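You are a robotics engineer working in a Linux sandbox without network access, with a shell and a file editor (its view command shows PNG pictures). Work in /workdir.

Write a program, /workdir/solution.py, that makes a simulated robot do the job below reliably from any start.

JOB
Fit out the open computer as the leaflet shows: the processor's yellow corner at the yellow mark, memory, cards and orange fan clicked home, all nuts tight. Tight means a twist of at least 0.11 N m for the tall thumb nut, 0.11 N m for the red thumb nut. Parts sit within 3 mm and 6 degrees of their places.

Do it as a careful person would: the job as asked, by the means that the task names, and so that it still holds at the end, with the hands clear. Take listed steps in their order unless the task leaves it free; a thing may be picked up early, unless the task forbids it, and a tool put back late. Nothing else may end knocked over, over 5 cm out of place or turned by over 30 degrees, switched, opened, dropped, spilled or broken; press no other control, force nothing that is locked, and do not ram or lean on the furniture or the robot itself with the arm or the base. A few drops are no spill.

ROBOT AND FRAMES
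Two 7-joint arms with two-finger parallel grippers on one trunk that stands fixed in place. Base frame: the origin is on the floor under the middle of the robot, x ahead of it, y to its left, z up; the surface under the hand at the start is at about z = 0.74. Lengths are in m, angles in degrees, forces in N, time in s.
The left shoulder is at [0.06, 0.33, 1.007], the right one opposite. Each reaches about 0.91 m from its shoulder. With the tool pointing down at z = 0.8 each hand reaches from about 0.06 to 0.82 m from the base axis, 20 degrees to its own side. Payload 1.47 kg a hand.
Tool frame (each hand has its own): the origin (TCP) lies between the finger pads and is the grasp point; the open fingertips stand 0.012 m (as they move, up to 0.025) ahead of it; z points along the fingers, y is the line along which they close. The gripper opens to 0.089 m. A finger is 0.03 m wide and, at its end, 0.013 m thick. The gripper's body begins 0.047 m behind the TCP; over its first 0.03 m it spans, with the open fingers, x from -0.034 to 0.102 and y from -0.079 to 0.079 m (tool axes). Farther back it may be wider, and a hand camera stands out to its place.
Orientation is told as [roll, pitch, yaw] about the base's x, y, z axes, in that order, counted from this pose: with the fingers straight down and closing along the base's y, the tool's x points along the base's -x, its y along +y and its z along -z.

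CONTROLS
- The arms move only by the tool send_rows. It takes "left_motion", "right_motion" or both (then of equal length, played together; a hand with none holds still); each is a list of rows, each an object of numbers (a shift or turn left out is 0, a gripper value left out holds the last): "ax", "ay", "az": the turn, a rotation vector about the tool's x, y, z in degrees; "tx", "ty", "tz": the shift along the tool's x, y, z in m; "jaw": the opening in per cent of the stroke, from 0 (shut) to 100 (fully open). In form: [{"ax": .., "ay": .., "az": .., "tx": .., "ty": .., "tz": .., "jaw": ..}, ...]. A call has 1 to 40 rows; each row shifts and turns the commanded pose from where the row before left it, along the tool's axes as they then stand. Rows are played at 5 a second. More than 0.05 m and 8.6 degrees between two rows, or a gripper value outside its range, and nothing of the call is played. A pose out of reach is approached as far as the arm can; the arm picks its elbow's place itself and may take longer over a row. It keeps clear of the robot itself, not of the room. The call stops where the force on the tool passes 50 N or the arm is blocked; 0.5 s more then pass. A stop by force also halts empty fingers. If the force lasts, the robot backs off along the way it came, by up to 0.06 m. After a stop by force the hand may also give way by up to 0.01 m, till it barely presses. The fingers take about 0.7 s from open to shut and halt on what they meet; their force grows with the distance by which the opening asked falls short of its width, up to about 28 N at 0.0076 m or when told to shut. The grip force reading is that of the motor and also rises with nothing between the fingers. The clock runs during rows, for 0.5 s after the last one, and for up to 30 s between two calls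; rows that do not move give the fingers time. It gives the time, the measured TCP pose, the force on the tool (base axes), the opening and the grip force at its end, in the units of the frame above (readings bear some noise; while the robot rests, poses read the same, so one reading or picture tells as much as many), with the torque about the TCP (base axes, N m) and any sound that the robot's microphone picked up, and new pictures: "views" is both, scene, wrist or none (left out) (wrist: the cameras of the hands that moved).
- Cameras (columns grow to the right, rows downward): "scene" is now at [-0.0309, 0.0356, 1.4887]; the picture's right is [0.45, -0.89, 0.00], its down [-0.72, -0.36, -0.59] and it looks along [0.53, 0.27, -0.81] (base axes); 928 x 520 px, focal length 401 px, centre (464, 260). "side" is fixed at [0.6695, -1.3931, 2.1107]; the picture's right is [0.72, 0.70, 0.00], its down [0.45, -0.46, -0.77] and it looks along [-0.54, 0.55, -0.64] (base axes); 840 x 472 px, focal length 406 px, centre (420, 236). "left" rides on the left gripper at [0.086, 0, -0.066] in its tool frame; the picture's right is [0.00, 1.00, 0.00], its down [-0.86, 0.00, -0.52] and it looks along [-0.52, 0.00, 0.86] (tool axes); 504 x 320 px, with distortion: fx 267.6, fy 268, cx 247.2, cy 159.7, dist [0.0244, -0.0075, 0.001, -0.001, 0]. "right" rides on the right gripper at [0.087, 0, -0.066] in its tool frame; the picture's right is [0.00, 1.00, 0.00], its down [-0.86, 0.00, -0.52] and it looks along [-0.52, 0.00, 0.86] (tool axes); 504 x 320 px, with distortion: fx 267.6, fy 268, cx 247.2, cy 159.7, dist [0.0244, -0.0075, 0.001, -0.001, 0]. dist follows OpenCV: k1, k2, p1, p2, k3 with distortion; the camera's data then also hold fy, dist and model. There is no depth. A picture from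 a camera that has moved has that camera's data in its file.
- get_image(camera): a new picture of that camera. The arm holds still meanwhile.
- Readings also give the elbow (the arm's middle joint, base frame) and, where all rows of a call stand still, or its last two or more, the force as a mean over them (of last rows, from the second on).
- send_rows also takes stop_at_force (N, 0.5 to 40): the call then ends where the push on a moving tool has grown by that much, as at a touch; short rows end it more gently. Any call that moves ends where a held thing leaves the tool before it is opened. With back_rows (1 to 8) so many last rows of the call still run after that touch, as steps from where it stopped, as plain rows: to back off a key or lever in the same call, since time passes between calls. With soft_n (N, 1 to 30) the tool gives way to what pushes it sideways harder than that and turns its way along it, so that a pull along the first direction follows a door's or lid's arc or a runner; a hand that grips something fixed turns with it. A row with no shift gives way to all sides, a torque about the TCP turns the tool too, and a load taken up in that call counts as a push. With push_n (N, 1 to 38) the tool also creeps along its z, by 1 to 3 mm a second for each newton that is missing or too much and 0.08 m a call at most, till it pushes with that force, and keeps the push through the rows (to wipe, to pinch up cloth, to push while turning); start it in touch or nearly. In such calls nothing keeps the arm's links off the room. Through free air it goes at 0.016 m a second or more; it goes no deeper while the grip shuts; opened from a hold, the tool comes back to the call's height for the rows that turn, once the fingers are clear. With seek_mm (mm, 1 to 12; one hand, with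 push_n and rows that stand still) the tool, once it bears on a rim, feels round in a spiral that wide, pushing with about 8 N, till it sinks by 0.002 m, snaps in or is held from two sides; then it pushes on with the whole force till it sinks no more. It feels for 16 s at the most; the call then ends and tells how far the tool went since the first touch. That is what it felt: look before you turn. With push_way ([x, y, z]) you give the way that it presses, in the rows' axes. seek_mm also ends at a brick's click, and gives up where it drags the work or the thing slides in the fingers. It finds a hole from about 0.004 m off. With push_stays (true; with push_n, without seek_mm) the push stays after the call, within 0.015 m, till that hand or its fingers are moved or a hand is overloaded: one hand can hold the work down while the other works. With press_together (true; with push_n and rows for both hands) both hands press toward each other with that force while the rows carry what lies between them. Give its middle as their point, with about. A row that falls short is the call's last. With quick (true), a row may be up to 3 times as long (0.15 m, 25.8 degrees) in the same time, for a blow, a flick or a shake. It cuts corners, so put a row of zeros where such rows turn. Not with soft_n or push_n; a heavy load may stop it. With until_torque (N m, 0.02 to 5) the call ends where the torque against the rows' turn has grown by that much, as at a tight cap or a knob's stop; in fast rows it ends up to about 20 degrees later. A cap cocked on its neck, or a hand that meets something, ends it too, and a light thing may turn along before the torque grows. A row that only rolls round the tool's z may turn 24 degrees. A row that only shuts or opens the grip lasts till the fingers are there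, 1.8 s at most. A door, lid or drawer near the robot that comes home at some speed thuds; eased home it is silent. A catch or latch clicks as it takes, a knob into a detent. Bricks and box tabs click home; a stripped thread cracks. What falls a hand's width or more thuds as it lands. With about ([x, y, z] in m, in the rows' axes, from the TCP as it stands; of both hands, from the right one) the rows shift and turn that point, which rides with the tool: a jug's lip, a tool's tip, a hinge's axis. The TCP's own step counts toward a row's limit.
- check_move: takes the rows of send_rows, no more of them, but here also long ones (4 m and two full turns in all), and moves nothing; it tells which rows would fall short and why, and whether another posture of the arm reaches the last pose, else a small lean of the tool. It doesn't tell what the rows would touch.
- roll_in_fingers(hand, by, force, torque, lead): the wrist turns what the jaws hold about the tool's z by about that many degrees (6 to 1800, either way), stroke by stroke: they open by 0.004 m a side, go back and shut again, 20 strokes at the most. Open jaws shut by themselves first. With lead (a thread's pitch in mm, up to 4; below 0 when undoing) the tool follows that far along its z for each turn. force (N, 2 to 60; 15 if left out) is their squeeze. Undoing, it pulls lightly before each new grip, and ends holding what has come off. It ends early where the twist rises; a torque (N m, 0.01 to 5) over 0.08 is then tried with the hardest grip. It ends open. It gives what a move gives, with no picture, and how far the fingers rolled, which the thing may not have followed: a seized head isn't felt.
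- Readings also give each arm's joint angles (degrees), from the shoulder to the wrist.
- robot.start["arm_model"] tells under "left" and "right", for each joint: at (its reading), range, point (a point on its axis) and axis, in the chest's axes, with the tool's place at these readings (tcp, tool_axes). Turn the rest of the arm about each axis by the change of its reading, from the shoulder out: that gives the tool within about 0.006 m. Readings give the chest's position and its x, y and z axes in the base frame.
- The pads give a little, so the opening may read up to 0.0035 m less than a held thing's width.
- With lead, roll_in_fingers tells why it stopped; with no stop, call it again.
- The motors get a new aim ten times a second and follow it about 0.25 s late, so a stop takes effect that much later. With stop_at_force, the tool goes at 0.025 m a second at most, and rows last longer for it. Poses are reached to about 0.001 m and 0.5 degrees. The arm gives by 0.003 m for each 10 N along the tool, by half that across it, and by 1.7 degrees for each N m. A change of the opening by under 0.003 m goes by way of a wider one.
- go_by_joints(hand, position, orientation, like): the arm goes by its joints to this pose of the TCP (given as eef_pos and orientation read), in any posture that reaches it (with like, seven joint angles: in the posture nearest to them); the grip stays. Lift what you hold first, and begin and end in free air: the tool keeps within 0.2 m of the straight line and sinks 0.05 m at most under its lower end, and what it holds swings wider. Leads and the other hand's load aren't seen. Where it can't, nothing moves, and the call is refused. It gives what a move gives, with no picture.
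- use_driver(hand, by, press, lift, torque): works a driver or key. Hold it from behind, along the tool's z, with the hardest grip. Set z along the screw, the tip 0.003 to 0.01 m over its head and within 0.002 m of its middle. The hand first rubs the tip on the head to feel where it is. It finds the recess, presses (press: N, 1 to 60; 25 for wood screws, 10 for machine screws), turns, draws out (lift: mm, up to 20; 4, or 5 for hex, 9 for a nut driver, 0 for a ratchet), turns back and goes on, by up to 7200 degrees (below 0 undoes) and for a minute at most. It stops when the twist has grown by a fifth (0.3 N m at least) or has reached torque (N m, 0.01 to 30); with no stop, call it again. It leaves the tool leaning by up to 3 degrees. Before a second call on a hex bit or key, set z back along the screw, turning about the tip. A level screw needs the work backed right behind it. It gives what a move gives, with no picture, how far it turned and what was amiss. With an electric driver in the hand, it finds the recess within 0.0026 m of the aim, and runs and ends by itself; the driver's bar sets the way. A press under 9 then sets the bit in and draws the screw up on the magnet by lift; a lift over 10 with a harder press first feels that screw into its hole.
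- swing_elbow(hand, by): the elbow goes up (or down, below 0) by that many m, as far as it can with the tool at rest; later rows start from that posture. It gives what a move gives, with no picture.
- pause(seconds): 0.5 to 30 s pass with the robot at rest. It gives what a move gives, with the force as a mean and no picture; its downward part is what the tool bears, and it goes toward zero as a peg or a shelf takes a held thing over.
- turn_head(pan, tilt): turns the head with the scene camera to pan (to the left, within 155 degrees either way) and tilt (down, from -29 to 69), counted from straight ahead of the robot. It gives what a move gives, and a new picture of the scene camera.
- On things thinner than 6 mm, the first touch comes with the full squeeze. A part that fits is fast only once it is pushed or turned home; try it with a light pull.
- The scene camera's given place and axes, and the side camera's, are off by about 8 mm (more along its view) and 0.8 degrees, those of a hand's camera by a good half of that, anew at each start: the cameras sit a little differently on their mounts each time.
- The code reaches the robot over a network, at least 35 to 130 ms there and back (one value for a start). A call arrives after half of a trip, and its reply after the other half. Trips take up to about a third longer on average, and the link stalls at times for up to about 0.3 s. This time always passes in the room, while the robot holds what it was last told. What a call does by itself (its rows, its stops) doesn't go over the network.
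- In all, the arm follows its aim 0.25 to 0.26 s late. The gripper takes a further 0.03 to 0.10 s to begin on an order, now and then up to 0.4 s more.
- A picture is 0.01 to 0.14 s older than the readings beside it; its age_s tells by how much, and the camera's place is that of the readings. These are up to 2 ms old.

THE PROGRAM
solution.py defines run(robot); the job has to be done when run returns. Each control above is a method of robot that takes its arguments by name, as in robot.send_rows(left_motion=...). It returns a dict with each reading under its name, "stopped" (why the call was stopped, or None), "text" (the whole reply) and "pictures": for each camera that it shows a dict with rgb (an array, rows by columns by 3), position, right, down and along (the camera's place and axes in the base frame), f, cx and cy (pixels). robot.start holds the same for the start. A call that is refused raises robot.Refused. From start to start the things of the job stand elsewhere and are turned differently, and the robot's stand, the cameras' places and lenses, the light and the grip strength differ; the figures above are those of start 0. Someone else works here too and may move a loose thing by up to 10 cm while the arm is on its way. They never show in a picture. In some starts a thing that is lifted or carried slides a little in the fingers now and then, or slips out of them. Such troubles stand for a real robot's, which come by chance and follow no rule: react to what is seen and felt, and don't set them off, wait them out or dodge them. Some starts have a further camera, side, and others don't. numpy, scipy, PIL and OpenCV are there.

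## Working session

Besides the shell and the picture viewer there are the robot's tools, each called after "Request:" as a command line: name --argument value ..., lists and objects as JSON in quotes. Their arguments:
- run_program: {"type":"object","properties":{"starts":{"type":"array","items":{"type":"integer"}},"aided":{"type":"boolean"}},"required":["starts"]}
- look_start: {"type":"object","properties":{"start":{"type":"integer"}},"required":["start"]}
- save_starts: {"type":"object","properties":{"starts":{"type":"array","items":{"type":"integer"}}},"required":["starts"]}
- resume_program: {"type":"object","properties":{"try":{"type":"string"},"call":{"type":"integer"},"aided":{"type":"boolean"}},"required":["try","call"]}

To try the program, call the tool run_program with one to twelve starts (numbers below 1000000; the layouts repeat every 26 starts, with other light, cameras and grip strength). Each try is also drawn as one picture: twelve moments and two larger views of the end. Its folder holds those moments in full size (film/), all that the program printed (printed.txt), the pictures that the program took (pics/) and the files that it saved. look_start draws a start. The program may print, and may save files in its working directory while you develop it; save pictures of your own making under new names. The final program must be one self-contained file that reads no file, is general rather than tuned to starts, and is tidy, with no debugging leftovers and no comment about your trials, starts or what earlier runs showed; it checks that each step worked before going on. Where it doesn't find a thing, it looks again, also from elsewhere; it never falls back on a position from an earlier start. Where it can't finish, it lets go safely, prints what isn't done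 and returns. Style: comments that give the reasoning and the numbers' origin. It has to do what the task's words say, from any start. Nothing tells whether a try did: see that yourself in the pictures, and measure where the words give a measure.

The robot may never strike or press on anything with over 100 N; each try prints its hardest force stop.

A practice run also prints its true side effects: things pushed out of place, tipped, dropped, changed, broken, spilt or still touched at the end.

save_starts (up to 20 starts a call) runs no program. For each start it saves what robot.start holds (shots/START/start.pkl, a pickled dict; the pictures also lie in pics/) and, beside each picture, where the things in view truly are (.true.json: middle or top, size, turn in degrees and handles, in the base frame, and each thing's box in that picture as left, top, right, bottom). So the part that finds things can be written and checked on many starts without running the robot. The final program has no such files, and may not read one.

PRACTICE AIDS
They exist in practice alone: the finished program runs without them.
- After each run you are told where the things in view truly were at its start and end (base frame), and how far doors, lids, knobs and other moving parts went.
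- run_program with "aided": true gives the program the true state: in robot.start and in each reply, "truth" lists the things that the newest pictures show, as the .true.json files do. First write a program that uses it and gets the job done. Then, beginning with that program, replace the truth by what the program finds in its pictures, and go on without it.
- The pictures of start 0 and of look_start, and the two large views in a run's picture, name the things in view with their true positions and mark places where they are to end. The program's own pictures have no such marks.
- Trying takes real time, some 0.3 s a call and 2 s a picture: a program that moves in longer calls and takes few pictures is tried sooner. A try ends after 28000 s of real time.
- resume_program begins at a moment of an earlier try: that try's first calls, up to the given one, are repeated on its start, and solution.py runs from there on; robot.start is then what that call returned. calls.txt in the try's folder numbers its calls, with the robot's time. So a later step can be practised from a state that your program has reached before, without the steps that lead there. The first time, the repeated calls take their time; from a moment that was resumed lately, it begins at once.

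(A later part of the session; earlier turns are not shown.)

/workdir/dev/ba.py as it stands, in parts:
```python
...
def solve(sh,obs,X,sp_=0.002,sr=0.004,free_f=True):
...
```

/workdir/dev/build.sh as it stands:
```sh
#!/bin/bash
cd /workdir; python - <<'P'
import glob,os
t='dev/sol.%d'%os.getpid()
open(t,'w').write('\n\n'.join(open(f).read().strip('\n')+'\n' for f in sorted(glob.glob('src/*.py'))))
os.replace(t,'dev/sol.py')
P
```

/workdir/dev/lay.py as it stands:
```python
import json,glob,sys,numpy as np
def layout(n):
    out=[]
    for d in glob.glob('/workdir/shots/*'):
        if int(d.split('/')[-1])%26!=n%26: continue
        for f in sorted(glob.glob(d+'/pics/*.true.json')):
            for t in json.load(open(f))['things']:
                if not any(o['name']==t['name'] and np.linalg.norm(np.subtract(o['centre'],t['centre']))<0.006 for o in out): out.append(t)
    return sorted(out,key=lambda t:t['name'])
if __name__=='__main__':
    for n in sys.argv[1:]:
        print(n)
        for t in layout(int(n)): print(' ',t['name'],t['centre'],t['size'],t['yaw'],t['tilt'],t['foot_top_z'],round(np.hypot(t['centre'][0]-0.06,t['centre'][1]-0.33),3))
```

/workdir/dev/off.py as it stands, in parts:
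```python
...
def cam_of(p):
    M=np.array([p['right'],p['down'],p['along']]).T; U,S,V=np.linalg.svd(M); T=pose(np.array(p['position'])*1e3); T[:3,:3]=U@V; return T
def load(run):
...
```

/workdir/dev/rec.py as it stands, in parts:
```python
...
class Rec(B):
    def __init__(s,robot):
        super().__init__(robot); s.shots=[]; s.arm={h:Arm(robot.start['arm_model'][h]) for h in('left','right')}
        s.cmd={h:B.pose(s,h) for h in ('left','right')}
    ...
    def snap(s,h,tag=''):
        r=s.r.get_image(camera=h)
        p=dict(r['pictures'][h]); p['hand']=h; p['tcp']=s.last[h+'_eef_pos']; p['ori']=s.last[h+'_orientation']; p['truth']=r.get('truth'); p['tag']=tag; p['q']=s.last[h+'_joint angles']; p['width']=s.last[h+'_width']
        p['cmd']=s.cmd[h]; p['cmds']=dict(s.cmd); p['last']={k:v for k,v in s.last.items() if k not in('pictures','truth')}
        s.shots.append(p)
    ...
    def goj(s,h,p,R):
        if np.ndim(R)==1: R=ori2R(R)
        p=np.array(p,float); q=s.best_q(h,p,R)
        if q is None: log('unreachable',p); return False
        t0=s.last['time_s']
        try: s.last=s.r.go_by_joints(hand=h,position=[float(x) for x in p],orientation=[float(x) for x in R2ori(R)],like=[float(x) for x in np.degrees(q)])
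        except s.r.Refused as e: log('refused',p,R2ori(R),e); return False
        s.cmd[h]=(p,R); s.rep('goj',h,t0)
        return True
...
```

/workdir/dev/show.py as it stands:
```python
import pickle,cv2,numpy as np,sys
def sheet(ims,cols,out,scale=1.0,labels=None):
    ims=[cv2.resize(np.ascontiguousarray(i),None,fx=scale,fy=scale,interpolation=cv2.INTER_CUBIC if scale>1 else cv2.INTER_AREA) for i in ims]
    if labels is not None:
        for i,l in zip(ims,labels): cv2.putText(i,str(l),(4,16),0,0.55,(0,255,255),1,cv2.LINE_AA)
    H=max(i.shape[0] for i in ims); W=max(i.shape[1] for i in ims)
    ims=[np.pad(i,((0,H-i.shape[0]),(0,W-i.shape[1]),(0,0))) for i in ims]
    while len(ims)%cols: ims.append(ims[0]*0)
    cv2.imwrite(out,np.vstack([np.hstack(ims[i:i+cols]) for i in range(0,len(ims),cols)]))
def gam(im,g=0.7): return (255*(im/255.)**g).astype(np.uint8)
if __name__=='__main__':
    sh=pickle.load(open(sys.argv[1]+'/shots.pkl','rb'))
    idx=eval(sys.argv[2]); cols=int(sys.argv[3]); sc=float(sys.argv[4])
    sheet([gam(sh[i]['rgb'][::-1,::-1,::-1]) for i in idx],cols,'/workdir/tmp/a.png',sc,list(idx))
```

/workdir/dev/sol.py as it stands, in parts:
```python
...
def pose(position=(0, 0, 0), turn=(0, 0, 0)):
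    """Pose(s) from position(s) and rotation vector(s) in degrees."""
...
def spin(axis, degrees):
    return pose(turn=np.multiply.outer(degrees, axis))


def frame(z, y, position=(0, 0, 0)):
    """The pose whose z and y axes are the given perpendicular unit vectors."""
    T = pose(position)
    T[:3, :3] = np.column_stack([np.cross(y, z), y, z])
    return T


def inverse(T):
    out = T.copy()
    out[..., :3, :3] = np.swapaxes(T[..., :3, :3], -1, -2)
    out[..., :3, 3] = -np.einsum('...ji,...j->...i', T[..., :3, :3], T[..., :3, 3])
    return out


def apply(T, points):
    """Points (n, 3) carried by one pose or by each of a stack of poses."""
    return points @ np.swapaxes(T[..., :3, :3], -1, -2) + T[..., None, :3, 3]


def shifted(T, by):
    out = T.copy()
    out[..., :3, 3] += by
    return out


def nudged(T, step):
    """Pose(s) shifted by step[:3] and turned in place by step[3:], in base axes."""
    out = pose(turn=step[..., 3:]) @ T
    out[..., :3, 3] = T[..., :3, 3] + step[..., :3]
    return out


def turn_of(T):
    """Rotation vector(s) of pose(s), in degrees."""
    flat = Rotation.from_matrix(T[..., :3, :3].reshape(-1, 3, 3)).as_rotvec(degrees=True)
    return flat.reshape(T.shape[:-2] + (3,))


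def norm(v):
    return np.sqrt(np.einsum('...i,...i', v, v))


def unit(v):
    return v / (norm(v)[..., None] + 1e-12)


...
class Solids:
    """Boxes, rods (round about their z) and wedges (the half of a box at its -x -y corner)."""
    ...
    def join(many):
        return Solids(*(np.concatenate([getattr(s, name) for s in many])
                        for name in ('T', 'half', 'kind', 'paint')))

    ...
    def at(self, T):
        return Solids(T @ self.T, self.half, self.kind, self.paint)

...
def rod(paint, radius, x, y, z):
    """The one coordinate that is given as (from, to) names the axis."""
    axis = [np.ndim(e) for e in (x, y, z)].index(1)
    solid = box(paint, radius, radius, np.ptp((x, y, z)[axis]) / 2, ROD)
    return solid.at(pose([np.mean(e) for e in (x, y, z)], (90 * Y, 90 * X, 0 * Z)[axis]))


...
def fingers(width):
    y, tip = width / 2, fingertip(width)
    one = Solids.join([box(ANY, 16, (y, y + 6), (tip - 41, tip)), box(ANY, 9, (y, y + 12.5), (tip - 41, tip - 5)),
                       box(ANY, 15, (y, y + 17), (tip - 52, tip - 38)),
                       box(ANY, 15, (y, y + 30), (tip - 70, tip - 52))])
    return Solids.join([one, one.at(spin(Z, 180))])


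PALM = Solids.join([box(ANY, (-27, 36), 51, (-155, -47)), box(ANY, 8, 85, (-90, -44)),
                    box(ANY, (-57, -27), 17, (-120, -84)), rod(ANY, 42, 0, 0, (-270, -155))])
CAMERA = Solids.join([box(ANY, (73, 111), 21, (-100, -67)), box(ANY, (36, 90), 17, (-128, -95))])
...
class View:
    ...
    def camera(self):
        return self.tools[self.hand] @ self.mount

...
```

```bash
cd /workdir && sed -n 20,75p src/25_colours.py | tail -22; cat dev/exp.py; cat runs/015_start139/solution.py | head -120; python - <<'P'
import pickle,numpy as np
m=pickle.load(open('dev/arm0.pkl','rb'))
for h in m:
    print(h)
    for k,v in m[h].items(): print(' ',k,v)
P
```

```text
    (GOLD, 0.48, (0.19, -1.26, 4.57), (0.03, 0.14, 0.17)),
    (GOLD, 0.30, (0.25, -1.64, 4.50), (0.03, 0.14, 0.18)),
    (GOLD, 0.22, (0.01, -0.66, 4.54), (0.14, 0.13, 0.38)),
    (GOLD + SIDE, 0.72, (0.16, -1.21, 3.99), (0.09, 0.24, 0.23)),
    (GOLD + SIDE, 0.28, (0.01, -0.52, 4.20), (0.06, 0.25, 0.23)),
]
CLOTH_COLOUR = np.array([100, 122, 138.0])  # pictures are balanced so that the table has this colour


def features(rgb):
    """Log red over green, log blue over green and log brightness; the 10 tames the grain of the dark."""
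    c = np.log(rgb + 10.0)
    return np.stack([c[..., 0] - c[..., 1], c[..., 2] - c[..., 1], np.log(rgb.mean(-1) + 10.0)], -1)


def likelihoods():
    """For each of 64 ** 3 colours and each shade: log of how much likelier it is there than anywhere."""
    levels = np.arange(64, dtype=np.float32) * 4 + 1.5
    f = features(np.stack(np.meshgrid(levels, levels, levels, indexing='ij'), -1).reshape(-1, 3))
    density = np.full((SHADES, len(f)), 1e-4, np.float32)
    for shade, share, mean, spread in PALETTE:
        density[shade] += share / np.prod(spread) * (1 + norm((f - mean) / spread) ** 2 / 8) ** -5.5
import sys; sys.path.insert(0,'/workdir/dev')
from rec import *
from lay import layout
START=int(os.getcwd().split('start')[-1]) if 'start' in os.getcwd() else 0
def tip(w): return 0.012+np.sqrt(.055**2-(.035465-(.089-w)/2)**2)-.042039
def Rz(a): return Rot.from_euler('z',a,degrees=True).as_matrix()
def aim(T,yaw,pitch,d):
    R=ori2R([0,pitch,yaw]); al=R@CAMR[:,2]-0.15*R@CAMR[:,1]; al/=np.linalg.norm(al)
    return np.array(T)-al*d-R@CAMP,R
UP=np.array([0,0,1.])
class X(Rec):
    def __init__(s,robot):
        super().__init__(robot); s.L=layout(START); c=s.part('open computer case'); s.cp=np.array(c['centre'][:2]+[0.74]); s.cy=c['yaw']
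    def part(s,n,i=0): return sorted([t for t in s.L if t['name']==n],key=lambda t:t['centre'][0])[i]
    def case(s,x,y,z): return s.cp+Rz(s.cy)@np.array([x,y,z])/1e3
    def incase(s,p): return np.round((np.array(p)-s.cp)@Rz(s.cy)*1e3,1)
    def raw(s,h,rows,**kw):
        t0=s.last['time_s']
        s.last=s.r.send_rows(**{h+'_motion':rows},**kw); s.after(h,'raw %s'%kw,t0)
    def after(s,h,what,t0):
        s.cmd[h]=(B.pose(s,h)[0],s.cmd[h][1] if 'soft' not in what and 'roll' not in what else B.pose(s,h)[1]); s.tell(h,what,t0)
    def tell(s,h,what,t0):
        l=s.last; extra=[x for x in l['text'].split('\n') if not any(x.startswith(k) for k in('left_','right_','time_s','chest','head pan','left joints','right joints'))]
        log(' ',what,'case',s.incase(l[h+'_eef_pos']),l[h+'_orientation'],'F',l[h+'_force'],l.get(h+'_mean force'),'T',l[h+'_ft_torque'],'w',l[h+'_width'],l[h+'_finger_force'],'dt',round(l['time_s']-t0,1),' | '.join(extra)[:500])
    def jaw(s,h,w):
        t0=s.last['time_s']; s.last=s.r.send_rows(**{h+'_motion':[{'jaw':float(np.clip(w/0.089*100,0,100))}]}); s.tell(h,'jaw %g'%w,t0)
    def go(s,h,p,R,**kw):
        t0=s.last['time_s']; s.move(h,p,R,**kw)
        if s.last['stopped']: s.after(h,'stopped',t0)
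    def up(s,h,z): p,R=s.cmd[h]; s.go(h,[p[0],p[1],z],R)
    def pick(s,h,xy,ztip,R,w,wo,touch=False):
        if np.ndim(R)==1: R=ori2R(R)
        p=np.array([xy[0],xy[1],ztip])-R[:,2]*tip(w)
        s.goj(h,[p[0],p[1],0.93],R) or (s.goj(h,[p[0]-0.04,p[1]+0.02,0.93],R),s.go(h,[p[0],p[1],0.88],R)); s.jaw(h,wo)
        s.go(h,p+UP*0.03,R); s.snap(h,'pre')
        s.go(h,p+UP*(-0.004 if touch else 0),R,step=0.005,stop_at_force=3)
        s.jaw(h,0); s.snap(h,'closed'); s.go(h,s.cmd[h][0]+UP*0.03,R,step=0.01); s.up(h,0.96); s.tell(h,'lifted',0); s.snap(h,'held')
    def truth(s,cam,names):
        r=s.r.get_image(camera=cam)
        for t in r.get('truth') or []:
            if any(n in t['name'] for n in names): log('   truth',t['name'],t['centre'],s.incase(t['centre']),t['yaw'],round((t['yaw']-s.cy+180)%360-180),t['tilt'])
    def present(s,tag,below,long):
        P=np.array([0.42,0.25,1.0]); T=P-UP*below
        s.goj('left',P,[0,0,90]); s.goj('right',*aim(T,90,-55,0.21 if long else 0.17))
        for yaw in (90,135,180,225,270):
            s.goj('left',P,[0,0,yaw]); s.snap('right',tag)
        if long:
            s.goj('left',P,[0,0,90 if long==1 else 180]); s.move('right',*aim(T,90,-55,0.15)); s.snap('right',tag); s.move('right',*aim(T,90,-55,0.21))
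        s.move('right',*aim(T,90,-55,0.21 if long else 0.19))
        for yaw in (90,180):
            R=Rot.from_euler('x',-50,degrees=True).as_matrix()@ori2R([0,0,yaw])
            if s.goj('left',T-R[:,2]*below,R): s.snap('right',tag)
        s.goj('left',P,[0,0,90]); s.goj('right',[0.35,-0.15,1.08],[0,0,90]); s.snap('left','held2'); s.save()
    def put(s,h,x,y,zfoot,below,yaw,pitch=0,off=(0,0),zs=0.98):
        """hold a part whose foot is `below` under the TCP (vertical) over case point; stop 4 mm above zfoot"""
        R=ori2R([0,pitch,s.cy+yaw]); p=s.case(x,y,zfoot)+UP*below+np.array([*off,0])
        s.up(h,zs); s.goj(h,[p[0],p[1],zs],R); s.go(h,p+UP*0.025,R); s.snap(h,'over'); s.go(h,p+UP*0.004,R,step=0.007,stop_at_force=5); s.tell(h,'above',0)
    def away(s,h,wo,names):
        s.jaw(h,wo); s.go(h,s.cmd[h][0]+UP*0.03,s.cmd[h][1],step=0.01); s.snap(h,'after'); s.truth(h,names); s.up(h,0.96); s.save()
import sys; sys.path.insert(0,'/workdir/dev')
from exp import *
def run(robot):
    b=X(robot); h='left'
    b.goj('right',[0.35,-0.3,1.08],[0,0,90])
    if START%26==9: b.L.append(dict(name='network card',centre=[0.531,0.603,0.784],size=[0.073,0.017,0.064],yaw=-93,foot_top_z=[0.752,0.816]))
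    else: b.L.append(dict(name='red thumb nut',centre=[0.647,0.152,0.76],size=[0.02,0.02,0.02],yaw=0,foot_top_z=[0.75,0.77]))
    def near(y,want): return y+round((want-y)/180)*180
    def get(name,i,dyaw,want,over,w,wo,touch=False,d=(0,0),show=None):
        t=b.part(name,i); log('==',name,t['centre'],t['yaw'])
        ztip=t['foot_top_z'][1]-over; o=[0,0,near(t['yaw']+dyaw,want)]
        b.pick(h,np.array(t['centre'][:2])+Rz(t['yaw'])[:2,:2]@d,ztip,o,w,wo,touch)
        if show is not None and START in (139,193): b.present(name,tip(w)-over+t['size'][2]/2,show)
        return tip(w)-over+t['size'][2]
    def tighten():
        for k in range(3):
            t0=b.last['time_s']; b.last=robot.roll_in_fingers(hand=h,by=1080,torque=0.15,lead=1.0,force=20); b.after(h,'roll',t0); b.truth(h,['nut'])
    Z=[{}]
    if START in(139,217):
        t=b.part('processor'); R=ori2R([0,0,t['yaw']]); p=np.array(t['centre'])
        b.goj(h,[p[0]-0.03,p[1],0.93],R); b.jaw(h,0.046); b.go(h,p+UP*0.04,R); b.go(h,p+UP*0.015,R,step=0.005,stop_at_force=3)
        b.raw(h,[{},{},{'jaw':0},{},{},{},{}],push_n=3); b.snap(h); b.go(h,p+UP*0.05,R,step=0.01); b.go(h,p+[-0.02,0,0.2],R); b.tell(h,'lifted',0); b.snap(h)
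        b.put(h,-80.8,7.2,20,tip(0.0334)+0.0015,270)
        b.raw(h,Z*10,push_n=3); b.snap(h); 
        b.away(h,0.042,['proc'])
        bl=get('heat sink',0,0,180,0.010,0.054,0.066,show=2)
        b.put(h,-80.8,7.2,40,bl,180)
        b.raw(h,Z*14,push_n=4); b.snap(h); b.raw(h,Z*10,push_n=6,soft_n=2)
        if b.incase(b.last['left_eef_pos'])[2]>18.5+bl*1e3+3: b.raw(h,Z*3,push_n=10,seek_mm=4)
        b.away(h,0.066,['proc','heat'])
        bl=get('tall thumb nut',0,153,180,0.012,0.018,0.03,show=0)
        b.put(h,-30.8,7.2,40,bl,180)
        b.raw(h,Z*10,push_n=3); b.snap(h); b.raw(h,Z*3,push_n=6,seek_mm=4); b.snap(h)
        tighten()
        b.away(h,0.03,['nut','heat'])
        t=b.part('orange fan'); bl=get('orange fan',0,0,120,0.010,0.06,0.07,show=0)
        b.put(h,-80.8,7.2,53,bl,180)
        b.raw(h,Z*10,push_n=3); b.raw(h,Z*3,push_n=15,seek_mm=4); b.raw(h,Z*6,push_n=20)
        b.away(h,0.07,['fan','heat'])
    if START in(165,):
        bl=get('graphics card',0,0,90,0.016,0.015,0.028,d=(0.005,0))
        b.put(h,-81.5-7.6+5,-68.6-6.65,18,bl,180)
        b.raw(h,Z*10,push_n=3); b.raw(h,Z*5,push_n=15,soft_n=2); b.away(h,0.026,['card'])
    if START in(139,):
        bl=get('network card',0,0,90,0.010,0.002,0.022,d=(0.01,0.0065),show=0); b.save()
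    if START in(193,):
        for i,Y in enumerate((93,45.5)):
            bl=get('disk drive',i,0,90,0.012,0.01,0.024)
            b.put(h,94,Y,32,bl,180)
            b.go(h,b.cmd[h][0]-UP*0.035,b.cmd[h][1],step=0.005,stop_at_force=4); b.away(h,0.016,['disk'])
        bl=get('clamp bar',0,0,90,0.008,0.018,0.035)
        b.put(h,66.3,69.6,94,bl,270)
        b.go(h,b.cmd[h][0]-UP*0.025,b.cmd[h][1],step=0.005,stop_at_force=4); b.away(h,0.03,['bar'])
        bl=get('red thumb nut',0,0,180,0.009,0.02,0.035,show=0)
        b.put(h,66.3,19.6,98,bl,180,zs=1.0)
        b.raw(h,Z*10,push_n=3); b.snap(h); b.raw(h,Z*3,push_n=6,seek_mm=4); b.snap(h)
        tighten()
        b.away(h,0.03,['nut','bar'])
    b.save()
left
  at [-67.33, -19.6, 42.0, 123.2, 13.63, 72.14, 148.74]
  range [[-175.0, 175.0], [-116.0, 118.0], [-175.0, 175.0], [-3.0, 181.0], [-175.0, 175.0], [-95.0, 178.0], [-175.0, 175.0]]
  point [[0.06, 0.33, 0.0], [0.06, 0.33, 0.0], [0.0221, 0.2393, 0.276], [0.0687, 0.2597, 0.2891], [0.3765, 0.4253, 0.2556], [0.3765, 0.4253, 0.2556], [0.4414, 0.4648, 0.1585]]
  axis [[0.0, 0.0, -1.0], [-0.9227, 0.3855, 0.0], [0.1293, 0.3096, -0.942], [-0.4427, 0.8681, 0.2245], [-0.8133, -0.4942, 0.3072], [-0.5193, 0.8546, 0.0002], [0.0006, 0.0001, 1.0]]
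  slides [False, False, False, False, False, False, False]
  tcp [0.4413, 0.4648, 0.0087]
  tool_axes [[-1.0, -0.0004, 0.0006], [-0.0004, 1.0, -0.0001], [-0.0006, -0.0001, -1.0]]
right
  at [37.47, 13.56, 6.2, 87.57, -1.48, 78.94, -136.23]
  range [[-175.0, 175.0], [-116.0, 118.0], [-175.0, 175.0], [-3.0, 181.0], [-175.0, 175.0], [-95.0, 178.0], [-175.0, 175.0]]
  point [[0.06, -0.33, 0.0], [0.06, -0.33, 0.0], [0.1145, -0.2882, 0.2848], [0.1513, -0.2528, 0.2726], [0.4061, -0.0114, 0.283], [0.4061, -0.0114, 0.283], [0.461, 0.0412, 0.186]]
  axis [[0.0, 0.0, 1.0], [-0.6084, 0.7936, 0.0], [0.186, 0.1426, 0.9721], [-0.6882, 0.7251, 0.0253], [0.7085, 0.6792, -0.1917], [-0.692, 0.7219, 0.0], [0.0001, 0.0001, -1.0]]
  slides [False, False, False, False, False, False, False]
  tcp [0.461, 0.0412, 0.0362]
  tool_axes [[-1.0, -0.0003, -0.0001], [-0.0003, 1.0, 0.0001], [0.0001, 0.0001, -1.0]]
```

View /workdir/start0/pics/000_scene.png

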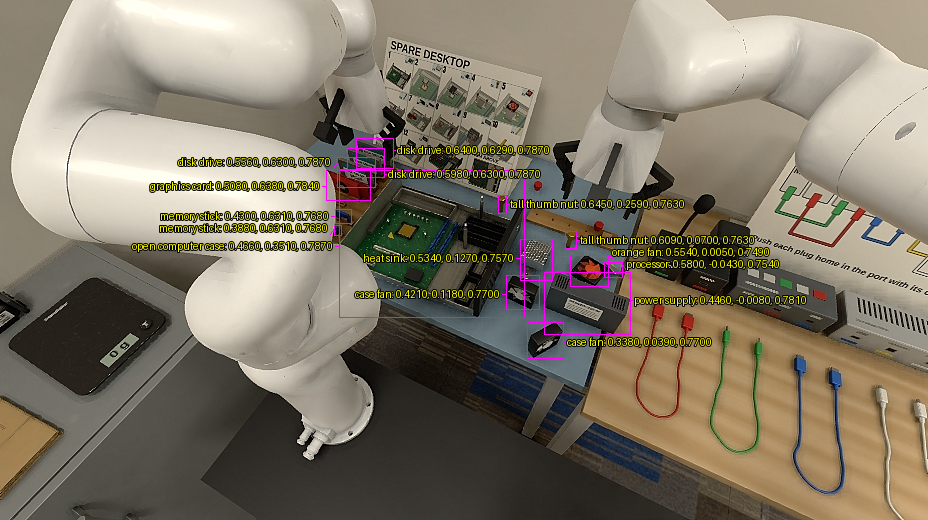

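```bash
cd /workdir && cat > src/50_arms.py <<'EOF'
# ----------------------------------------------------------------------- arms
DOWN = np.diag([-1.0, 1, -1, 1])  # the tool at roll, pitch and yaw 0
STROKE = 89.0


class Mishap(Exception):
    """A step went otherwise than planned; the work loop looks again and plans anew."""


def tool_pose(position, angles):
    return pose(position, Rotation.from_euler('xyz', angles, degrees=True).as_rotvec(degrees=True)) @ DOWN


def camera_pose(picture):
    along = unit(np.array(picture['along']))
    return frame(along, unit(np.cross(along, picture['right'])), 1000 * np.array(picture['position']))


def gripper(width):
    return Solids.join([fingers(min(width, STROKE)), PALM, CAMERA])


def limb(start, end, radius):
    way = unit(end - start)
    across = unit(np.cross(way, np.eye(3)[np.abs(way).argmin()]))
    return rod(ANY, radius, 0, 0, (-radius, norm(end - start) + radius)).at(frame(way, across, start))


class Arm:
    """The kinematics of one arm, from the robot's own model of it."""

    def __init__(self, start, name):
        model = start['arm_model'][name]
        chest = frame(*np.array(start['chest axes'])[[2, 1]], 1000 * np.array(start['chest position']))
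        self.at, self.limits = np.array(model['at']), np.array(model['range']).T
        self.points = apply(chest, 1000 * np.array(model['point']))
        self.axes = unit(np.array(model['axis']) @ chest[:3, :3].T)
        self.first = chest @ frame(*np.array(model['tool_axes'])[[2, 1]], 1000 * np.array(model['tcp']))
        self.shoulder, elbow, wrist = self.points[[1, 3, 5]]
        self.roll_sign = np.sign(self.axes[6] @ self.first[:3, 2])
        forearm = self.axes[4] * np.sign(self.axes[4] @ (wrist - elbow))
        # Upper arm, forearm and wrist, each by the index of the last joint that moves it.
        self.limbs = {2: limb(self.shoulder, elbow, 60), 3: limb(wrist - 340 * forearm, wrist, 48),
                      5: limb(wrist, self.first[:3, 3] - 247 * self.first[:3, 2], 45)}

    def links(self, joints):
        """How each of the seven links is displaced at these joint angles."""
        steps = pose(self.points) @ pose(turn=(joints - self.at)[..., None] * self.axes) @ pose(-self.points)
        return np.stack(list(itertools.accumulate(np.moveaxis(steps, -3, 0), np.matmul)), -3)

    def tool(self, joints):
        return self.links(joints)[..., 6, :, :] @ self.first

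    def solids(self, joints):
        links = self.links(joints)
        return Solids.join([solid.at(links[k]) for k, solid in self.limbs.items()])

    def excess(self, tools):
        """How far the poses are out of reach, and the way from the shoulder to their wrists.

        The wrist lies 247 mm behind the TCP and 76 mm off the tool's axis.  The straight arm
        is 647 mm long; 635 leaves the elbow a little bent.
        """
        wrist = tools[..., :3, 3] - 247 * tools[..., :3, 2] - self.shoulder
        along = np.sum(wrist * tools[..., :3, 2], -1)
        return np.hypot(along, norm(np.cross(wrist, tools[..., :3, 2])) - 76) - 635, wrist

    def within_reach(self, tools):
        excess, wrist = self.excess(tools)
        return shifted(tools, -1.1 * np.maximum(excess, 0)[..., None] * unit(wrist * (1, 1, 0)))

    def postures(self, tools):
        """For each pose, joint angles with three places of the elbow, and their strain (inf: none).

        Five joints set the TCP and the tool's axis (damped least squares); the last one rolls it.
        """
        excess, wrist = self.excess(tools)
        joints = np.tile([[-0.8 * swivel, 17, swivel, 92, 0, 69, 0] for swivel in (0, 25, -25)], (len(tools), 1, 1))
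        joints[..., 0] += np.degrees(np.arctan2(wrist[:, 1:2], wrist[:, :1])) * np.sign(self.axes[0, 2])
        goal, free = tools[:, None], np.array([1, 1, 0, 1, 1, 1, 0])[:, None]
        for _ in range(18):
            links = self.links(joints)
            now = links[..., 6:, :, :] @ self.first
            axes = np.einsum('...kij,kj->...ki', links[..., :3, :3], self.axes)
            points = np.einsum('...kij,kj->...ki', links[..., :3, :3], self.points) + links[..., :3, 3]
            J = free * np.concatenate([np.cross(axes, now[..., :3, 3] - points), np.cross(axes, 250 * now[..., :3, 2])], -1)
            miss = goal - now[..., 0, :, :]
            miss = np.concatenate([miss[..., :3, 3], 250 * miss[..., :3, 2]], -1)
            step = np.degrees(np.linalg.solve(J @ np.swapaxes(J, -1, -2) + 100 * np.eye(7), J @ miss[..., None])[..., 0])
            joints += step / np.maximum(np.abs(step).max(-1, keepdims=True) / 30, 1)
        roll = inverse(self.tool(joints)) @ goal
        joints[..., 6] = self.roll_sign * np.degrees(np.arctan2(roll[..., 1, 0], roll[..., 0, 0]))
        # Rows need some room in every joint, and a wrist that is neither straight nor folded up.
        valid = (norm(miss) < 3) & (np.abs(joints - self.limits.mean(0)) < np.ptp(self.limits, axis=0) / 2 - 12).all(-1)
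        strain = (np.abs(joints[..., 2]) / 100 + np.interp(joints[..., 5], (-20, 5, 30, 115, 140), (9, 2, 0, 0, 9))
                  + np.interp(np.abs(joints[..., 4]), (70, 140), (0, 2)) + np.interp(excess, (-25, 0), (0, 0.7))[:, None])
        return joints, np.where(valid & (strain < 9), strain, np.inf)


class Hand:
    """One arm with its gripper and camera.  `readings` is shared by both hands."""

    def __init__(self, robot, name, readings):
        self.robot, self.name, self.readings = robot, name, readings
        self.arm = Arm(robot.start, name)
        self.aim = self.tool  # the commanded pose, from which rows count
        self.nominal = inverse(self.tool) @ camera_pose(robot.start['pictures'][name])
        self.mount, self.gain, self.calibrated = self.nominal.copy(), np.ones(3), False
        self.load, self.held = None, 0.0

    @property
    def tool(self):
        return tool_pose(1000 * np.array(self.readings[self.name + '_eef_pos']), self.readings[self.name + '_orientation'])

    @property
    def joints(self):
        return np.array(self.readings[self.name + '_joint angles'])

    @property
    def width(self):
        return float(np.clip(1000 * self.readings[self.name + '_width'], 0, STROKE))

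    def body(self):
        """The gripper and its load, in the tool's frame."""
        return Solids.join([gripper(self.width)] + ([self.load.model.solids.at(self.load.T)] if self.load else []))

    def heard(self, words):
        return words in self.readings['text']

    def hold(self, thing, T):
        self.load, self.held, thing.hand, thing.T, thing.seat = thing, self.width, self, T, None

    def let_go(self):
        thing, self.load = self.load, None
        thing.hand, thing.T = None, self.tool @ thing.T
        return thing

    def call(self, control, aim=None, **arguments):
        """Give an order that moves this hand, by plan to `aim`; returns whether it was stopped."""
        self.readings.update(getattr(self.robot, control)(**arguments))
        stopped = bool(self.readings['stopped'])
        self.aim = self.tool if stopped or aim is None else aim
        if self.load and (self.heard('left the tool') or self.width < self.held / 2):
            thing = self.let_go()
            thing.lose()
            raise Mishap(f'the {thing.model.name} slipped out of the fingers')
        return stopped

    def send(self, rows, aim=None, **more):
        return self.call('send_rows', aim, **{self.name + '_motion': rows}, **more)

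    def go(self, goal, joints):
        angles = Rotation.from_matrix((goal @ DOWN)[:3, :3]).as_euler('xyz', degrees=True)
        if self.call('go_by_joints', goal, hand=self.name, position=(goal[:3, 3] / 1000).tolist(),
                     orientation=angles.tolist(), like=joints.tolist()):
            raise Mishap('the arm was stopped on its way')

    def follow(self, path, **more):
        """Play rows through these poses; where the tool may give way, its aim is where it ends."""
        steps = inverse(np.vstack([self.aim[None], path[:-1]])) @ path
        rows = [dict(zip(('tx', 'ty', 'tz', 'ax', 'ay', 'az'), row))
                for row in np.hstack([steps[:, :3, 3] / 1000, turn_of(steps)]).tolist()]
        return self.send(rows, None if 'push_n' in more else path[-1], **more)

    def slide(self, goal, touch=None, step=10, **more):
        """Go straight to the goal in rows of `step` mm; returns whether a push of `touch` N stopped it."""
        way = np.append(goal[:3, 3] - self.aim[:3, 3], turn_of(goal @ inverse(self.aim)))
        count = min(int(max(norm(way[:3]) / step, norm(way[3:]) / 6)) + 1, 40)
        path = self.arm.within_reach(nudged(self.aim, np.outer(np.arange(1, count + 1) / count, way)))
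        return self.follow(path, **more, **({'stop_at_force': touch} if touch else {}))

    def jaw(self, width):
        self.send([{'jaw': float(min(100 * width / STROKE, 100))}], self.aim)

    def pushing(self, force, way=-Z):
        """The arguments for a call that keeps up this force in this direction (base axes)."""
        return dict(push_n=force, push_way=(way @ self.aim[:3, :3]).tolist())

    def picture(self):
        return self.robot.get_image(camera=self.name)['pictures'][self.name]
EOF
cat > tmp/k.py <<'EOF'
import sys; sys.path.insert(0,'/workdir/dev')
from off import *
st=pickle.load(open('/workdir/shots/0/start.pkl','rb')) if os.path.exists('/workdir/shots/0/start.pkl') else None
print(st.keys())
class R: start=st
rd=dict(st)
for n in('left','right'):
    h=Hand(R,n,rd); a=h.arm
    print(n,(a.tool(h.joints)-h.tool)[:3,3],h.nominal[:3,3],a.roll_sign, norm(a.points[3]-a.points[1])+norm(a.points[5]-a.points[3]))
    rng=np.random.default_rng(0); N=1000
    P=np.column_stack([rng.uniform(250,900,N),rng.uniform(-150,750,N),rng.uniform(760,1000,N)])
    T=shifted(spin(Z,rng.uniform(-180,180,N))@spin(Y,rng.uniform(0,60,N))@spin(Z,rng.uniform(-180,180,N))@DOWN,P)
    t=time.process_time(); q,s=a.postures(T); t=time.process_time()-t
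    ex=a.excess(T)[0]; ok=np.isfinite(s).any(1)
    print(t,'inreach',(ex<0).sum(),'ok',(ok&(ex<0)).sum(),'ok beyond',(ok&(ex>0)).sum(), ex[ok].max())
    m=np.isfinite(s); E=inverse(a.tool(q[m]))@np.broadcast_to(T[:,None],q.shape[:2]+(4,4))[m]; print(norm(E[:,:3,3]).max(),norm(turn_of(E)).max())
    bad=np.flatnonzero(~ok&(ex<0))
    for i in bad[:8]: print(P[i],T[i,:3,2],round(ex[i]),q[i,0].round(),norm((a.tool(q[i,0])-T[i])[:3,3]).round(1))
EOF
python tmp/k.py; grep -rh "stopped" runs/015_start139/*.txt runs/015_start139/log* 2>/dev/null | cut -c1-260 | sort | uniq | head -8; ls runs/015_start139
```

```text
dict_keys(['stopped', 'text', 'time_s', 'left_eef_pos', 'left_orientation', 'left_force', 'left_ft_torque', 'left_width', 'left_finger_force', 'left_joint angles', 'left_elbow', 'right_eef_pos', 'right_orientation', 'right_force', 'right_ft_torque', 'right_width', 'right_finger_force', 'right_joint angles', 'right_elbow', 'chest position', 'chest axes', 'head pan, tilt', 'pictures'])
  raw {'push_n': 15, 'seek_mm': 4} case [-76.4   8.3  80.1] [-0.6, -2.0, 95.7] F [2.5, -2.2, -1.8] [-0.57, -0.18, 7.91] T [0.41, 0.2, 0.08] w 0.06 24.5 dt 8.6 the left tool went since the first touch: [-0.0001, -0.0044, -0.0022] | heard: snap | stopped in row 
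  stopped case [321.  108.4  24.8] [-0.2, 0.1, -168.2] F [-0.5, 0.9, 0.9] None T [0.06, -0.03, 0.0] w 0.0457 0.2 dt 1.8 stopped in row 6 (left hand): the force on the tool changed by as much as was asked; the commanded pose now lies on the row's line, as far a
move left [ 0.655 -0.022  0.757] [   0.    0. -168.] err [0.4 1.1 7.8] [ 0.2 -0.1 -0.2] F [-0.5, 0.9, 0.9] w 0.0457 stopped in row 6 (left hand): the force on the tool changed by as much as was asked; the commanded pose now lies on the row's line, as far along
calls.txt
film
film.png
log.txt
pics
printed.txt
shots.pkl
solution.pyTraceback (most recent call last):
  File "/workdir/tmp/k.py", line 8, in <module>
    h=Hand(R,n,rd); a=h.arm
  File "/workdir/dev/sol.py", line 978, in __init__
    self.arm = Arm(robot.start, name)
               ~~~^^^^^^^^^^^^^^^^^^^
  File "/workdir/dev/sol.py", line 906, in __init__
    model = start['arm_model'][name]
            ~~~~~^^^^^^^^^^^^^
KeyError: 'arm_model'
```

```bash
cd /workdir && sed -i "s#^print(st.keys())#st['arm_model']=pickle.load(open('/workdir/dev/arm0.pkl','rb'))#" tmp/k.py && python tmp/k.py; cut -c1-420 runs/015_start139/log.txt | grep -v "^move\|^goj" | head -70
```

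```text
left [ 2.37  0.36 -1.15] [ 84.61   0.3  -64.65] -1.0 648.7735249384816
0.41966190300000017 inreach 660 ok 598 ok beyond 27 17.327481010811425
2.509130650589707 0.38782104965375164
[ 251.78 -112.6   776.21] [-0.24  0.69 -0.68] -24 [  68.   59.    0.   62.   -2.  106. -180.] 0.0
[271.83  15.45 841.98] [ 0.61 -0.54 -0.58] -480 [  60.  -13.    0.  164. -146.   27. -164.] 0.0
[451.66  80.92 862.14] [-0.06 -0.56 -0.82] -286 [ 21.   5.   0. 135.  52.  44. 166.] 0.0
[399.92 -49.33 915.98] [ 0.5  -0.58 -0.65] -364 [ 47.   2.   0. 154.  -4. -26. 136.] 0.0
[308.99 633.5  798.96] [-0.07  0.02 -1.  ] -310 [-49.   4.   0. 143.  -7.  34. 177.] 0.0
[379.69 570.17 799.09] [ 0.54  0.57 -0.62] -442 [-25.  27.   0. 168.  18. -66.   2.] 0.0
[519.53 271.46 763.23] [-0.27 -0.29 -0.92] -181 [  0.  28.   0. 114.  21.  56. 177.] 0.0
[259.56 107.13 772.59] [ 0.05 -0.8  -0.59] -494 [ 22.  -1.   0. 170. 107.  50.  74.] 0.0
right [ 1.59 -0.11 -0.75] [ 87.5   -0.42 -67.  ] 1.0 648.8164635991682
0.4113604249999998 inreach 296 ok 282 ok beyond 23 14.849874160290142
1.4163108466446528 0.21572267931515687
[304.61 -51.2  826.73] [ 0.11 -0.47 -0.87] -251 [  60.   10.    0.  130.  -22.   64. -167.] 0.0
[379.03  62.69 872.95] [-0.1   0.35 -0.93] -242 [  46.    8.    0.  127.   31.   38. -172.] 0.0
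[268.44 207.46 868.94] [ 0.35  0.75 -0.56] -300 [ 72.  23.   0. 141.   9. -40. -47.] 0.0
[371.88 186.71 876.97] [-0.25 -0.1  -0.96] -39 [ 56.  42.   0.  70.   9.  81. 176.] 0.0
[501.99 106.74 860.84] [ 0.58  0.57 -0.58] -254 [ 45.  29.   0. 132.   1. -35. -93.] 0.0
[508.92 -73.53 847.6 ] [ 0.7   0.28 -0.66] -349 [ 37.  17.   0. 150.  19. -37. -19.] 0.0
[ 257.87 -129.15  914.88] [ 0.51  0.34 -0.79] -541 [ 50. -77.   0. 189. -19.  32. 148.] 0.0
[ 360.49 -130.61  807.59] [-0.24  0.8  -0.54] -347 [   5.   12.    0.  145.   66.   64. -179.] 0.0
  jaw 0.046 case [320.   77.7 189.4] [0.1, 0.1, -168.1] F [0.7, 0.4, -0.3] [-0.06, 0.05, -0.3] T [0.0, 0.0, -0.03] w 0.0457 0.1 dt 1.2 
  stopped case [321.  108.4  24.8] [-0.2, 0.1, -168.2] F [-0.5, 0.9, 0.9] None T [0.06, -0.03, 0.0] w 0.0457 0.2 dt 1.8 stopped in row 6 (left hand): the force on the tool changed by as much as was asked; the commanded pose now lies on the row's line, as far along as the tool got
  raw {'push_n': 3} case [323.  108.5  26.4] [0.3, 0.2, -168.0] F [0.2, -0.7, 3.6] [-0.18, -0.09, 4.01] T [-0.08, 0.04, -0.03] w 0.0326 24.1 dt 2.3 
  lifted case [320.2  84.1 199.3] [0.0, -0.1, -168.1] F [-0.3, -0.4, -0.5] None T [0.0, -0.03, -0.01] w 0.0326 25.1 dt 14.6 
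  above case [-81.1   7.8  49.5] [-0.1, 0.0, -174.1] F [0.1, -0.8, -1.6] None T [0.0, -0.01, 0.0] w 0.0326 24.3 dt 23.2 
  raw {'push_n': 3} case [-80.    8.6  42. ] [-0.2, 0.0, -174.0] F [-0.5, -0.1, 3.0] [-0.34, 0.26, 0.83] T [0.07, 0.03, 0.0] w 0.0326 24.8 dt 2.6 
  jaw 0.042 case [-80.3   8.2  41.4] [-0.2, 0.0, -174.0] F [-0.4, 0.0, 3.2] [-0.45, 0.3, 2.94] T [0.12, 0.06, -0.02] w 0.0423 0.4 dt 1.2 
   truth processor [0.514, 0.368, 0.757] [-80.6   8.5  17. ] -174.0 -90 0
== heat sink [0.592, 0.045, 0.757] -3.0
  jaw 0.066 case [249.4  51.8 189.8] [0.0, -0.2, 176.8] F [-0.7, 0.7, 0.3] [0.11, 0.22, 0.0] T [0.02, -0.04, -0.01] w 0.0657 0.0 dt 1.1 
  jaw 0 case [248.4  53.2  47.6] [0.0, -0.2, 176.8] F [-1.4, 0.4, 2.6] [-0.27, 0.13, 0.45] T [0.03, 0.0, 0.03] w 0.0541 24.5 dt 2.3 
  lifted case [248.   50.9 217.6] [0.0, -0.2, 176.8] F [-0.6, -1.4, -0.9] None T [0.02, -0.01, 0.02] w 0.0541 25.0 dt 41.7 
refused [0.42 0.25 1.  ] [ 0.  0. 90.] it found no way there; nothing moved
  above case [-81.    6.6  91.3] [0.1, 0.0, 96.0] F [0.1, 0.6, -0.3] None T [0.04, 0.02, -0.01] w 0.0541 24.7 dt 74.8 
  raw {'push_n': 4} case [-82.    8.3  76.6] [0.3, -0.3, 96.0] F [-0.5, -0.9, 1.9] [-0.32, -0.17, -0.12] T [0.08, 0.03, 0.04] w 0.0541 25.2 dt 3.4 
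  raw {'push_n': 6, 'soft_n': 2} case [-80.4   7.7  70.5] [-0.4, -0.1, 95.7] F [-0.2, 0.0, 3.0] [0.25, -0.56, 2.69] T [0.19, 0.02, -0.05] w 0.0541 24.6 dt 2.6 
  raw {'push_n': 10, 'seek_mm': 4} case [-78.9   7.6  67.6] [0.0, 0.7, 95.7] F [1.7, -2.8, 12.0] [0.63, 0.5, 6.33] T [0.14, 0.09, 0.01] w 0.0541 24.5 dt 16.8 the left tool went since the first touch: [0.0002, -0.0009, -0.0036]
  jaw 0.066 case [-78.9   7.5  67.6] [0.0, 0.7, 95.7] F [-0.5, -0.3, -0.4] [-0.1, -0.19, 0.03] T [-0.02, 0.0, 0.03] w 0.0656 0.0 dt 1.8 
   truth heat sink [0.513, 0.368, 0.777] [-80.7   7.5  37. ] -84.0 0 0
== tall thumb nut [0.714, 0.067, 0.763] -153.0
unreachable [0.714 0.067 0.93 ]
  jaw 0.03 case [241.4 177.  141.7] [-0.1, -0.2, -179.9] F [-0.3, 0.3, 0.0] [-0.14, 0.01, 0.04] T [0.0, -0.02, 0.02] w 0.0296 0.1 dt 0.9 
  jaw 0 case [238.6 176.4  59.7] [-0.1, -0.2, -179.9] F [-0.9, -1.2, -0.1] [0.1, -0.26, -0.03] T [-0.03, -0.01, 0.0] w 0.0179 24.6 dt 0.9 
  lifted case [240.8 175.  185. ] [0.0, 0.0, -179.8] F [0.0, -0.8, -0.2] None T [0.02, -0.01, -0.05] w 0.0179 24.9 dt 114.3 left hand out of reach, approached as far as the arm can: row 4 (row 4: the arm is stretched; short by 0.033 m and 0.0 degrees)
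refused [0.42       0.18766374 1.03313377] [  0. -55.  90.] it found no way there; nothing moved
refused [0.42 0.25 1.  ] [ 0.  0. 90.] it found no way there; nothing moved
  above case [-31.2   8.2 103.9] [0.0, 0.1, 95.9] F [0.9, -0.5, -0.8] None T [-0.03, 0.04, 0.01] w 0.0179 24.4 dt 144.2 
  raw {'push_n': 3} case [-29.9   8.   93.6] [0.0, 0.1, 95.9] F [1.0, 0.0, -0.6] [0.08, 0.0, -0.6] T [-0.01, 0.01, 0.02] w 0.0178 24.7 dt 2.6 
  raw {'push_n': 6, 'seek_mm': 4} case [-31.1   5.9  91. ] [-1.1, -0.6, 94.9] F [6.0, -3.2, 4.2] [0.64, 0.25, 5.3] T [-0.11, -0.24, 0.01] w 0.018 25.0 dt 17.2 the left tool went since the first touch: [-0.0021, 0.0004, -0.0012]
  roll case [-30.7   7.3  88.9] [0.2, -0.5, 24.6] F [0.0, 0.5, 0.5] [0.18, -0.05, -0.5] T [0.0, -0.01, 0.0] w 0.0278 0.0 dt 59.6 fingers rolled: 970.0 | strokes: 6
   truth tall thumb nut [0.518, 0.319, 0.793] [-31.4   7.3  53. ] -125.0 -41 0
   truth tall thumb nut [0.807, 0.046, 0.773] [270.3 266.2  33. ] -159.0 -75 0
  roll case [-31.6  10.1  87.3] [-0.3, -0.4, 24.5] F [0.4, 0.2, -0.6] [0.07, 0.14, 0.12] T [-0.02, -0.04, -0.01] w 0.0278 0.0 dt 67.9 fingers rolled: 1080.0 | strokes: 7
   truth tall thumb nut [0.518, 0.319, 0.79] [-31.4   7.3  50. ] -126.0 -42 0
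   truth tall thumb nut [0.807, 0.046, 0.773] [270.3 266.2  33. ] -159.0 -75 0
  roll case [-31.4   7.2  85.1] [-0.8, -0.5, 23.9] F [-0.6, -0.3, -0.2] [-0.02, -0.09, 0.19] T [-0.02, -0.01, 0.03] w 0.0278 0.0 dt 67.1 fingers rolled: 1080.0 | strokes: 7
   truth tall thumb nut [0.518, 0.319, 0.788] [-31.4   7.3  48. ] -126.0 -42 0
   truth tall thumb nut [0.807, 0.046, 0.773] [270.3 266.2  33. ] -159.0 -75 0
  jaw 0.03 case [-31.4   7.2  85.1] [-0.8, -0.5, 23.9] F [0.0, 0.5, -0.1] [0.09, -0.04, 0.04] T [0.02, -0.02, 0.0] w 0.0302 0.1 dt 1.4 
   truth heat sink [0.513, 0.367, 0.778] [-79.7   7.4  38. ] -83.0 1 4
   truth tall thumb nut [0.518, 0.319, 0.788] [-31.4   7.3  48. ] -126.0 -42 0
   truth tall thumb nut [0.807, 0.046, 0.773] [270.3 266.2  33. ] -159.0 -75 0
== orange fan [0.602, -0.045, 0.749] -61.0
  jaw 0.07 case [338.7  51.9 191.1] [0.0, -0.1, 119.0] F [-0.1, 0.4, 0.0] [0.16, 0.19, -0.14] T [0.01, -0.04, 0.0] w 0.0699 0.0 dt 1.0 
  jaw 0 case [339.5  53.2  29.3] [0.0, -0.1, 119.0] F [1.0, 0.2, -0.9] [-0.1, 0.18, -0.1] T [-0.01, 0.0, 0.03] w 0.06 24.7 dt 1.5 
  lifted case [338.9  53.9 222.2] [0.0, -0.1, 119.0] F [-0.1, -0.1, -0.3] None T [0.0, -0.04, 0.0] w 0.06 24.3 dt 375.2 
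refused [0.42       0.18766374 1.04928626] [  0. -55.  90.] it found no way there; nothing moved
refused [0.42 0.25 1.  ] [ 0.  0. 90.] it found no way there; nothing moved
  above case [-81.5   7.7  87.1] [-0.1, 0.1, 96.0] F [-0.8, 0.9, -0.2] None T [0.0, 0.02, -0.04] w 0.06 25.0 dt 404.6 
  raw {'push_n': 3} case [-81.9   7.6  83. ] [-0.1, 0.1, 96.0] F [-0.7, -0.1, 2.1] [-0.72, -0.03, 1.84] T [0.0, 0.03, 0.0] w 0.06 24.6 dt 2.6 
  raw {'push_n': 15, 'seek_mm': 4} case [-76.4   8.3  80.1] [-0.6, -2.0, 95.7] F [2.5, -2.2, -1.8] [-0.57, -0.18, 7.91] T [0.41, 0.2, 0.08] w 0.06 24.5 dt 8.6 the left tool went since the first touch: [-0.0001, -0.0044, -0.0022] | heard: snap | stopped in row 3 (left hand): it sank and bears again, or is held from two sides; the commanded pose is now the measured one
  raw {'push_n': 20} case [-76.5   8.5  79.8] [-0.7, -1.5, 95.8] F [-7.5, -2.2, 21.0] [-6.67, -2.53, 17.15] T [0.07, 0.47, 0.02] w 0.06 25.0 dt 1.8 
  jaw 0.07 case [-76.6   8.7  79.8] [-0.6, -1.4, 95.7] F [0.4, 0.2, 0.6] [0.09, -0.27, 0.06] T [0.0, 0.01, -0.01] w 0.0699 0.1 dt 1.4 
   truth heat sink [0.514, 0.367, 0.778] [-79.6   8.4  38. ] -84.0 0 4
   truth case fan [0.457, 0.076, 0.77] [203.9 -78.7  30. ] -98.0 -14 0
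   truth case fan [0.412, 0.022, 0.77] [ 252.9 -129.1   30. ] -87.0 -3 0
   truth orange fan [0.514, 0.366, 0.801] [-78.6   8.3  61. ] -84.0 0 4
== network card [0.531, 0.603, 0.784] -93
  jaw 0.022 case [-300.7   54.4  190. ] [0.0, 0.2, 86.8] F [0.3, 1.1, 1.0] [0.44, -0.16, 0.15] T [-0.02, -0.01, 0.01] w 0.0223 0.0 dt 1.0 
  jaw 0 case [-301.8   53.8   91. ] [0.0, 0.2, 86.8] F [0.8, -0.2, 0.0] [-0.19, 0.26, 0.17] T [-0.01, 0.0, 0.0] w 0.0082 24.4 dt 1.0 
  lifted case [-302.2   53.5  223. ] [0.0, 0.2, 86.8] F [0.8, 1.2, 0.2] None T [-0.01, -0.04, 0.03] w 0.0082 25.0 dt 430.9 
refused [0.42       0.18766374 1.02322385] [  0. -55.  90.] it found no way there; nothing moved
```

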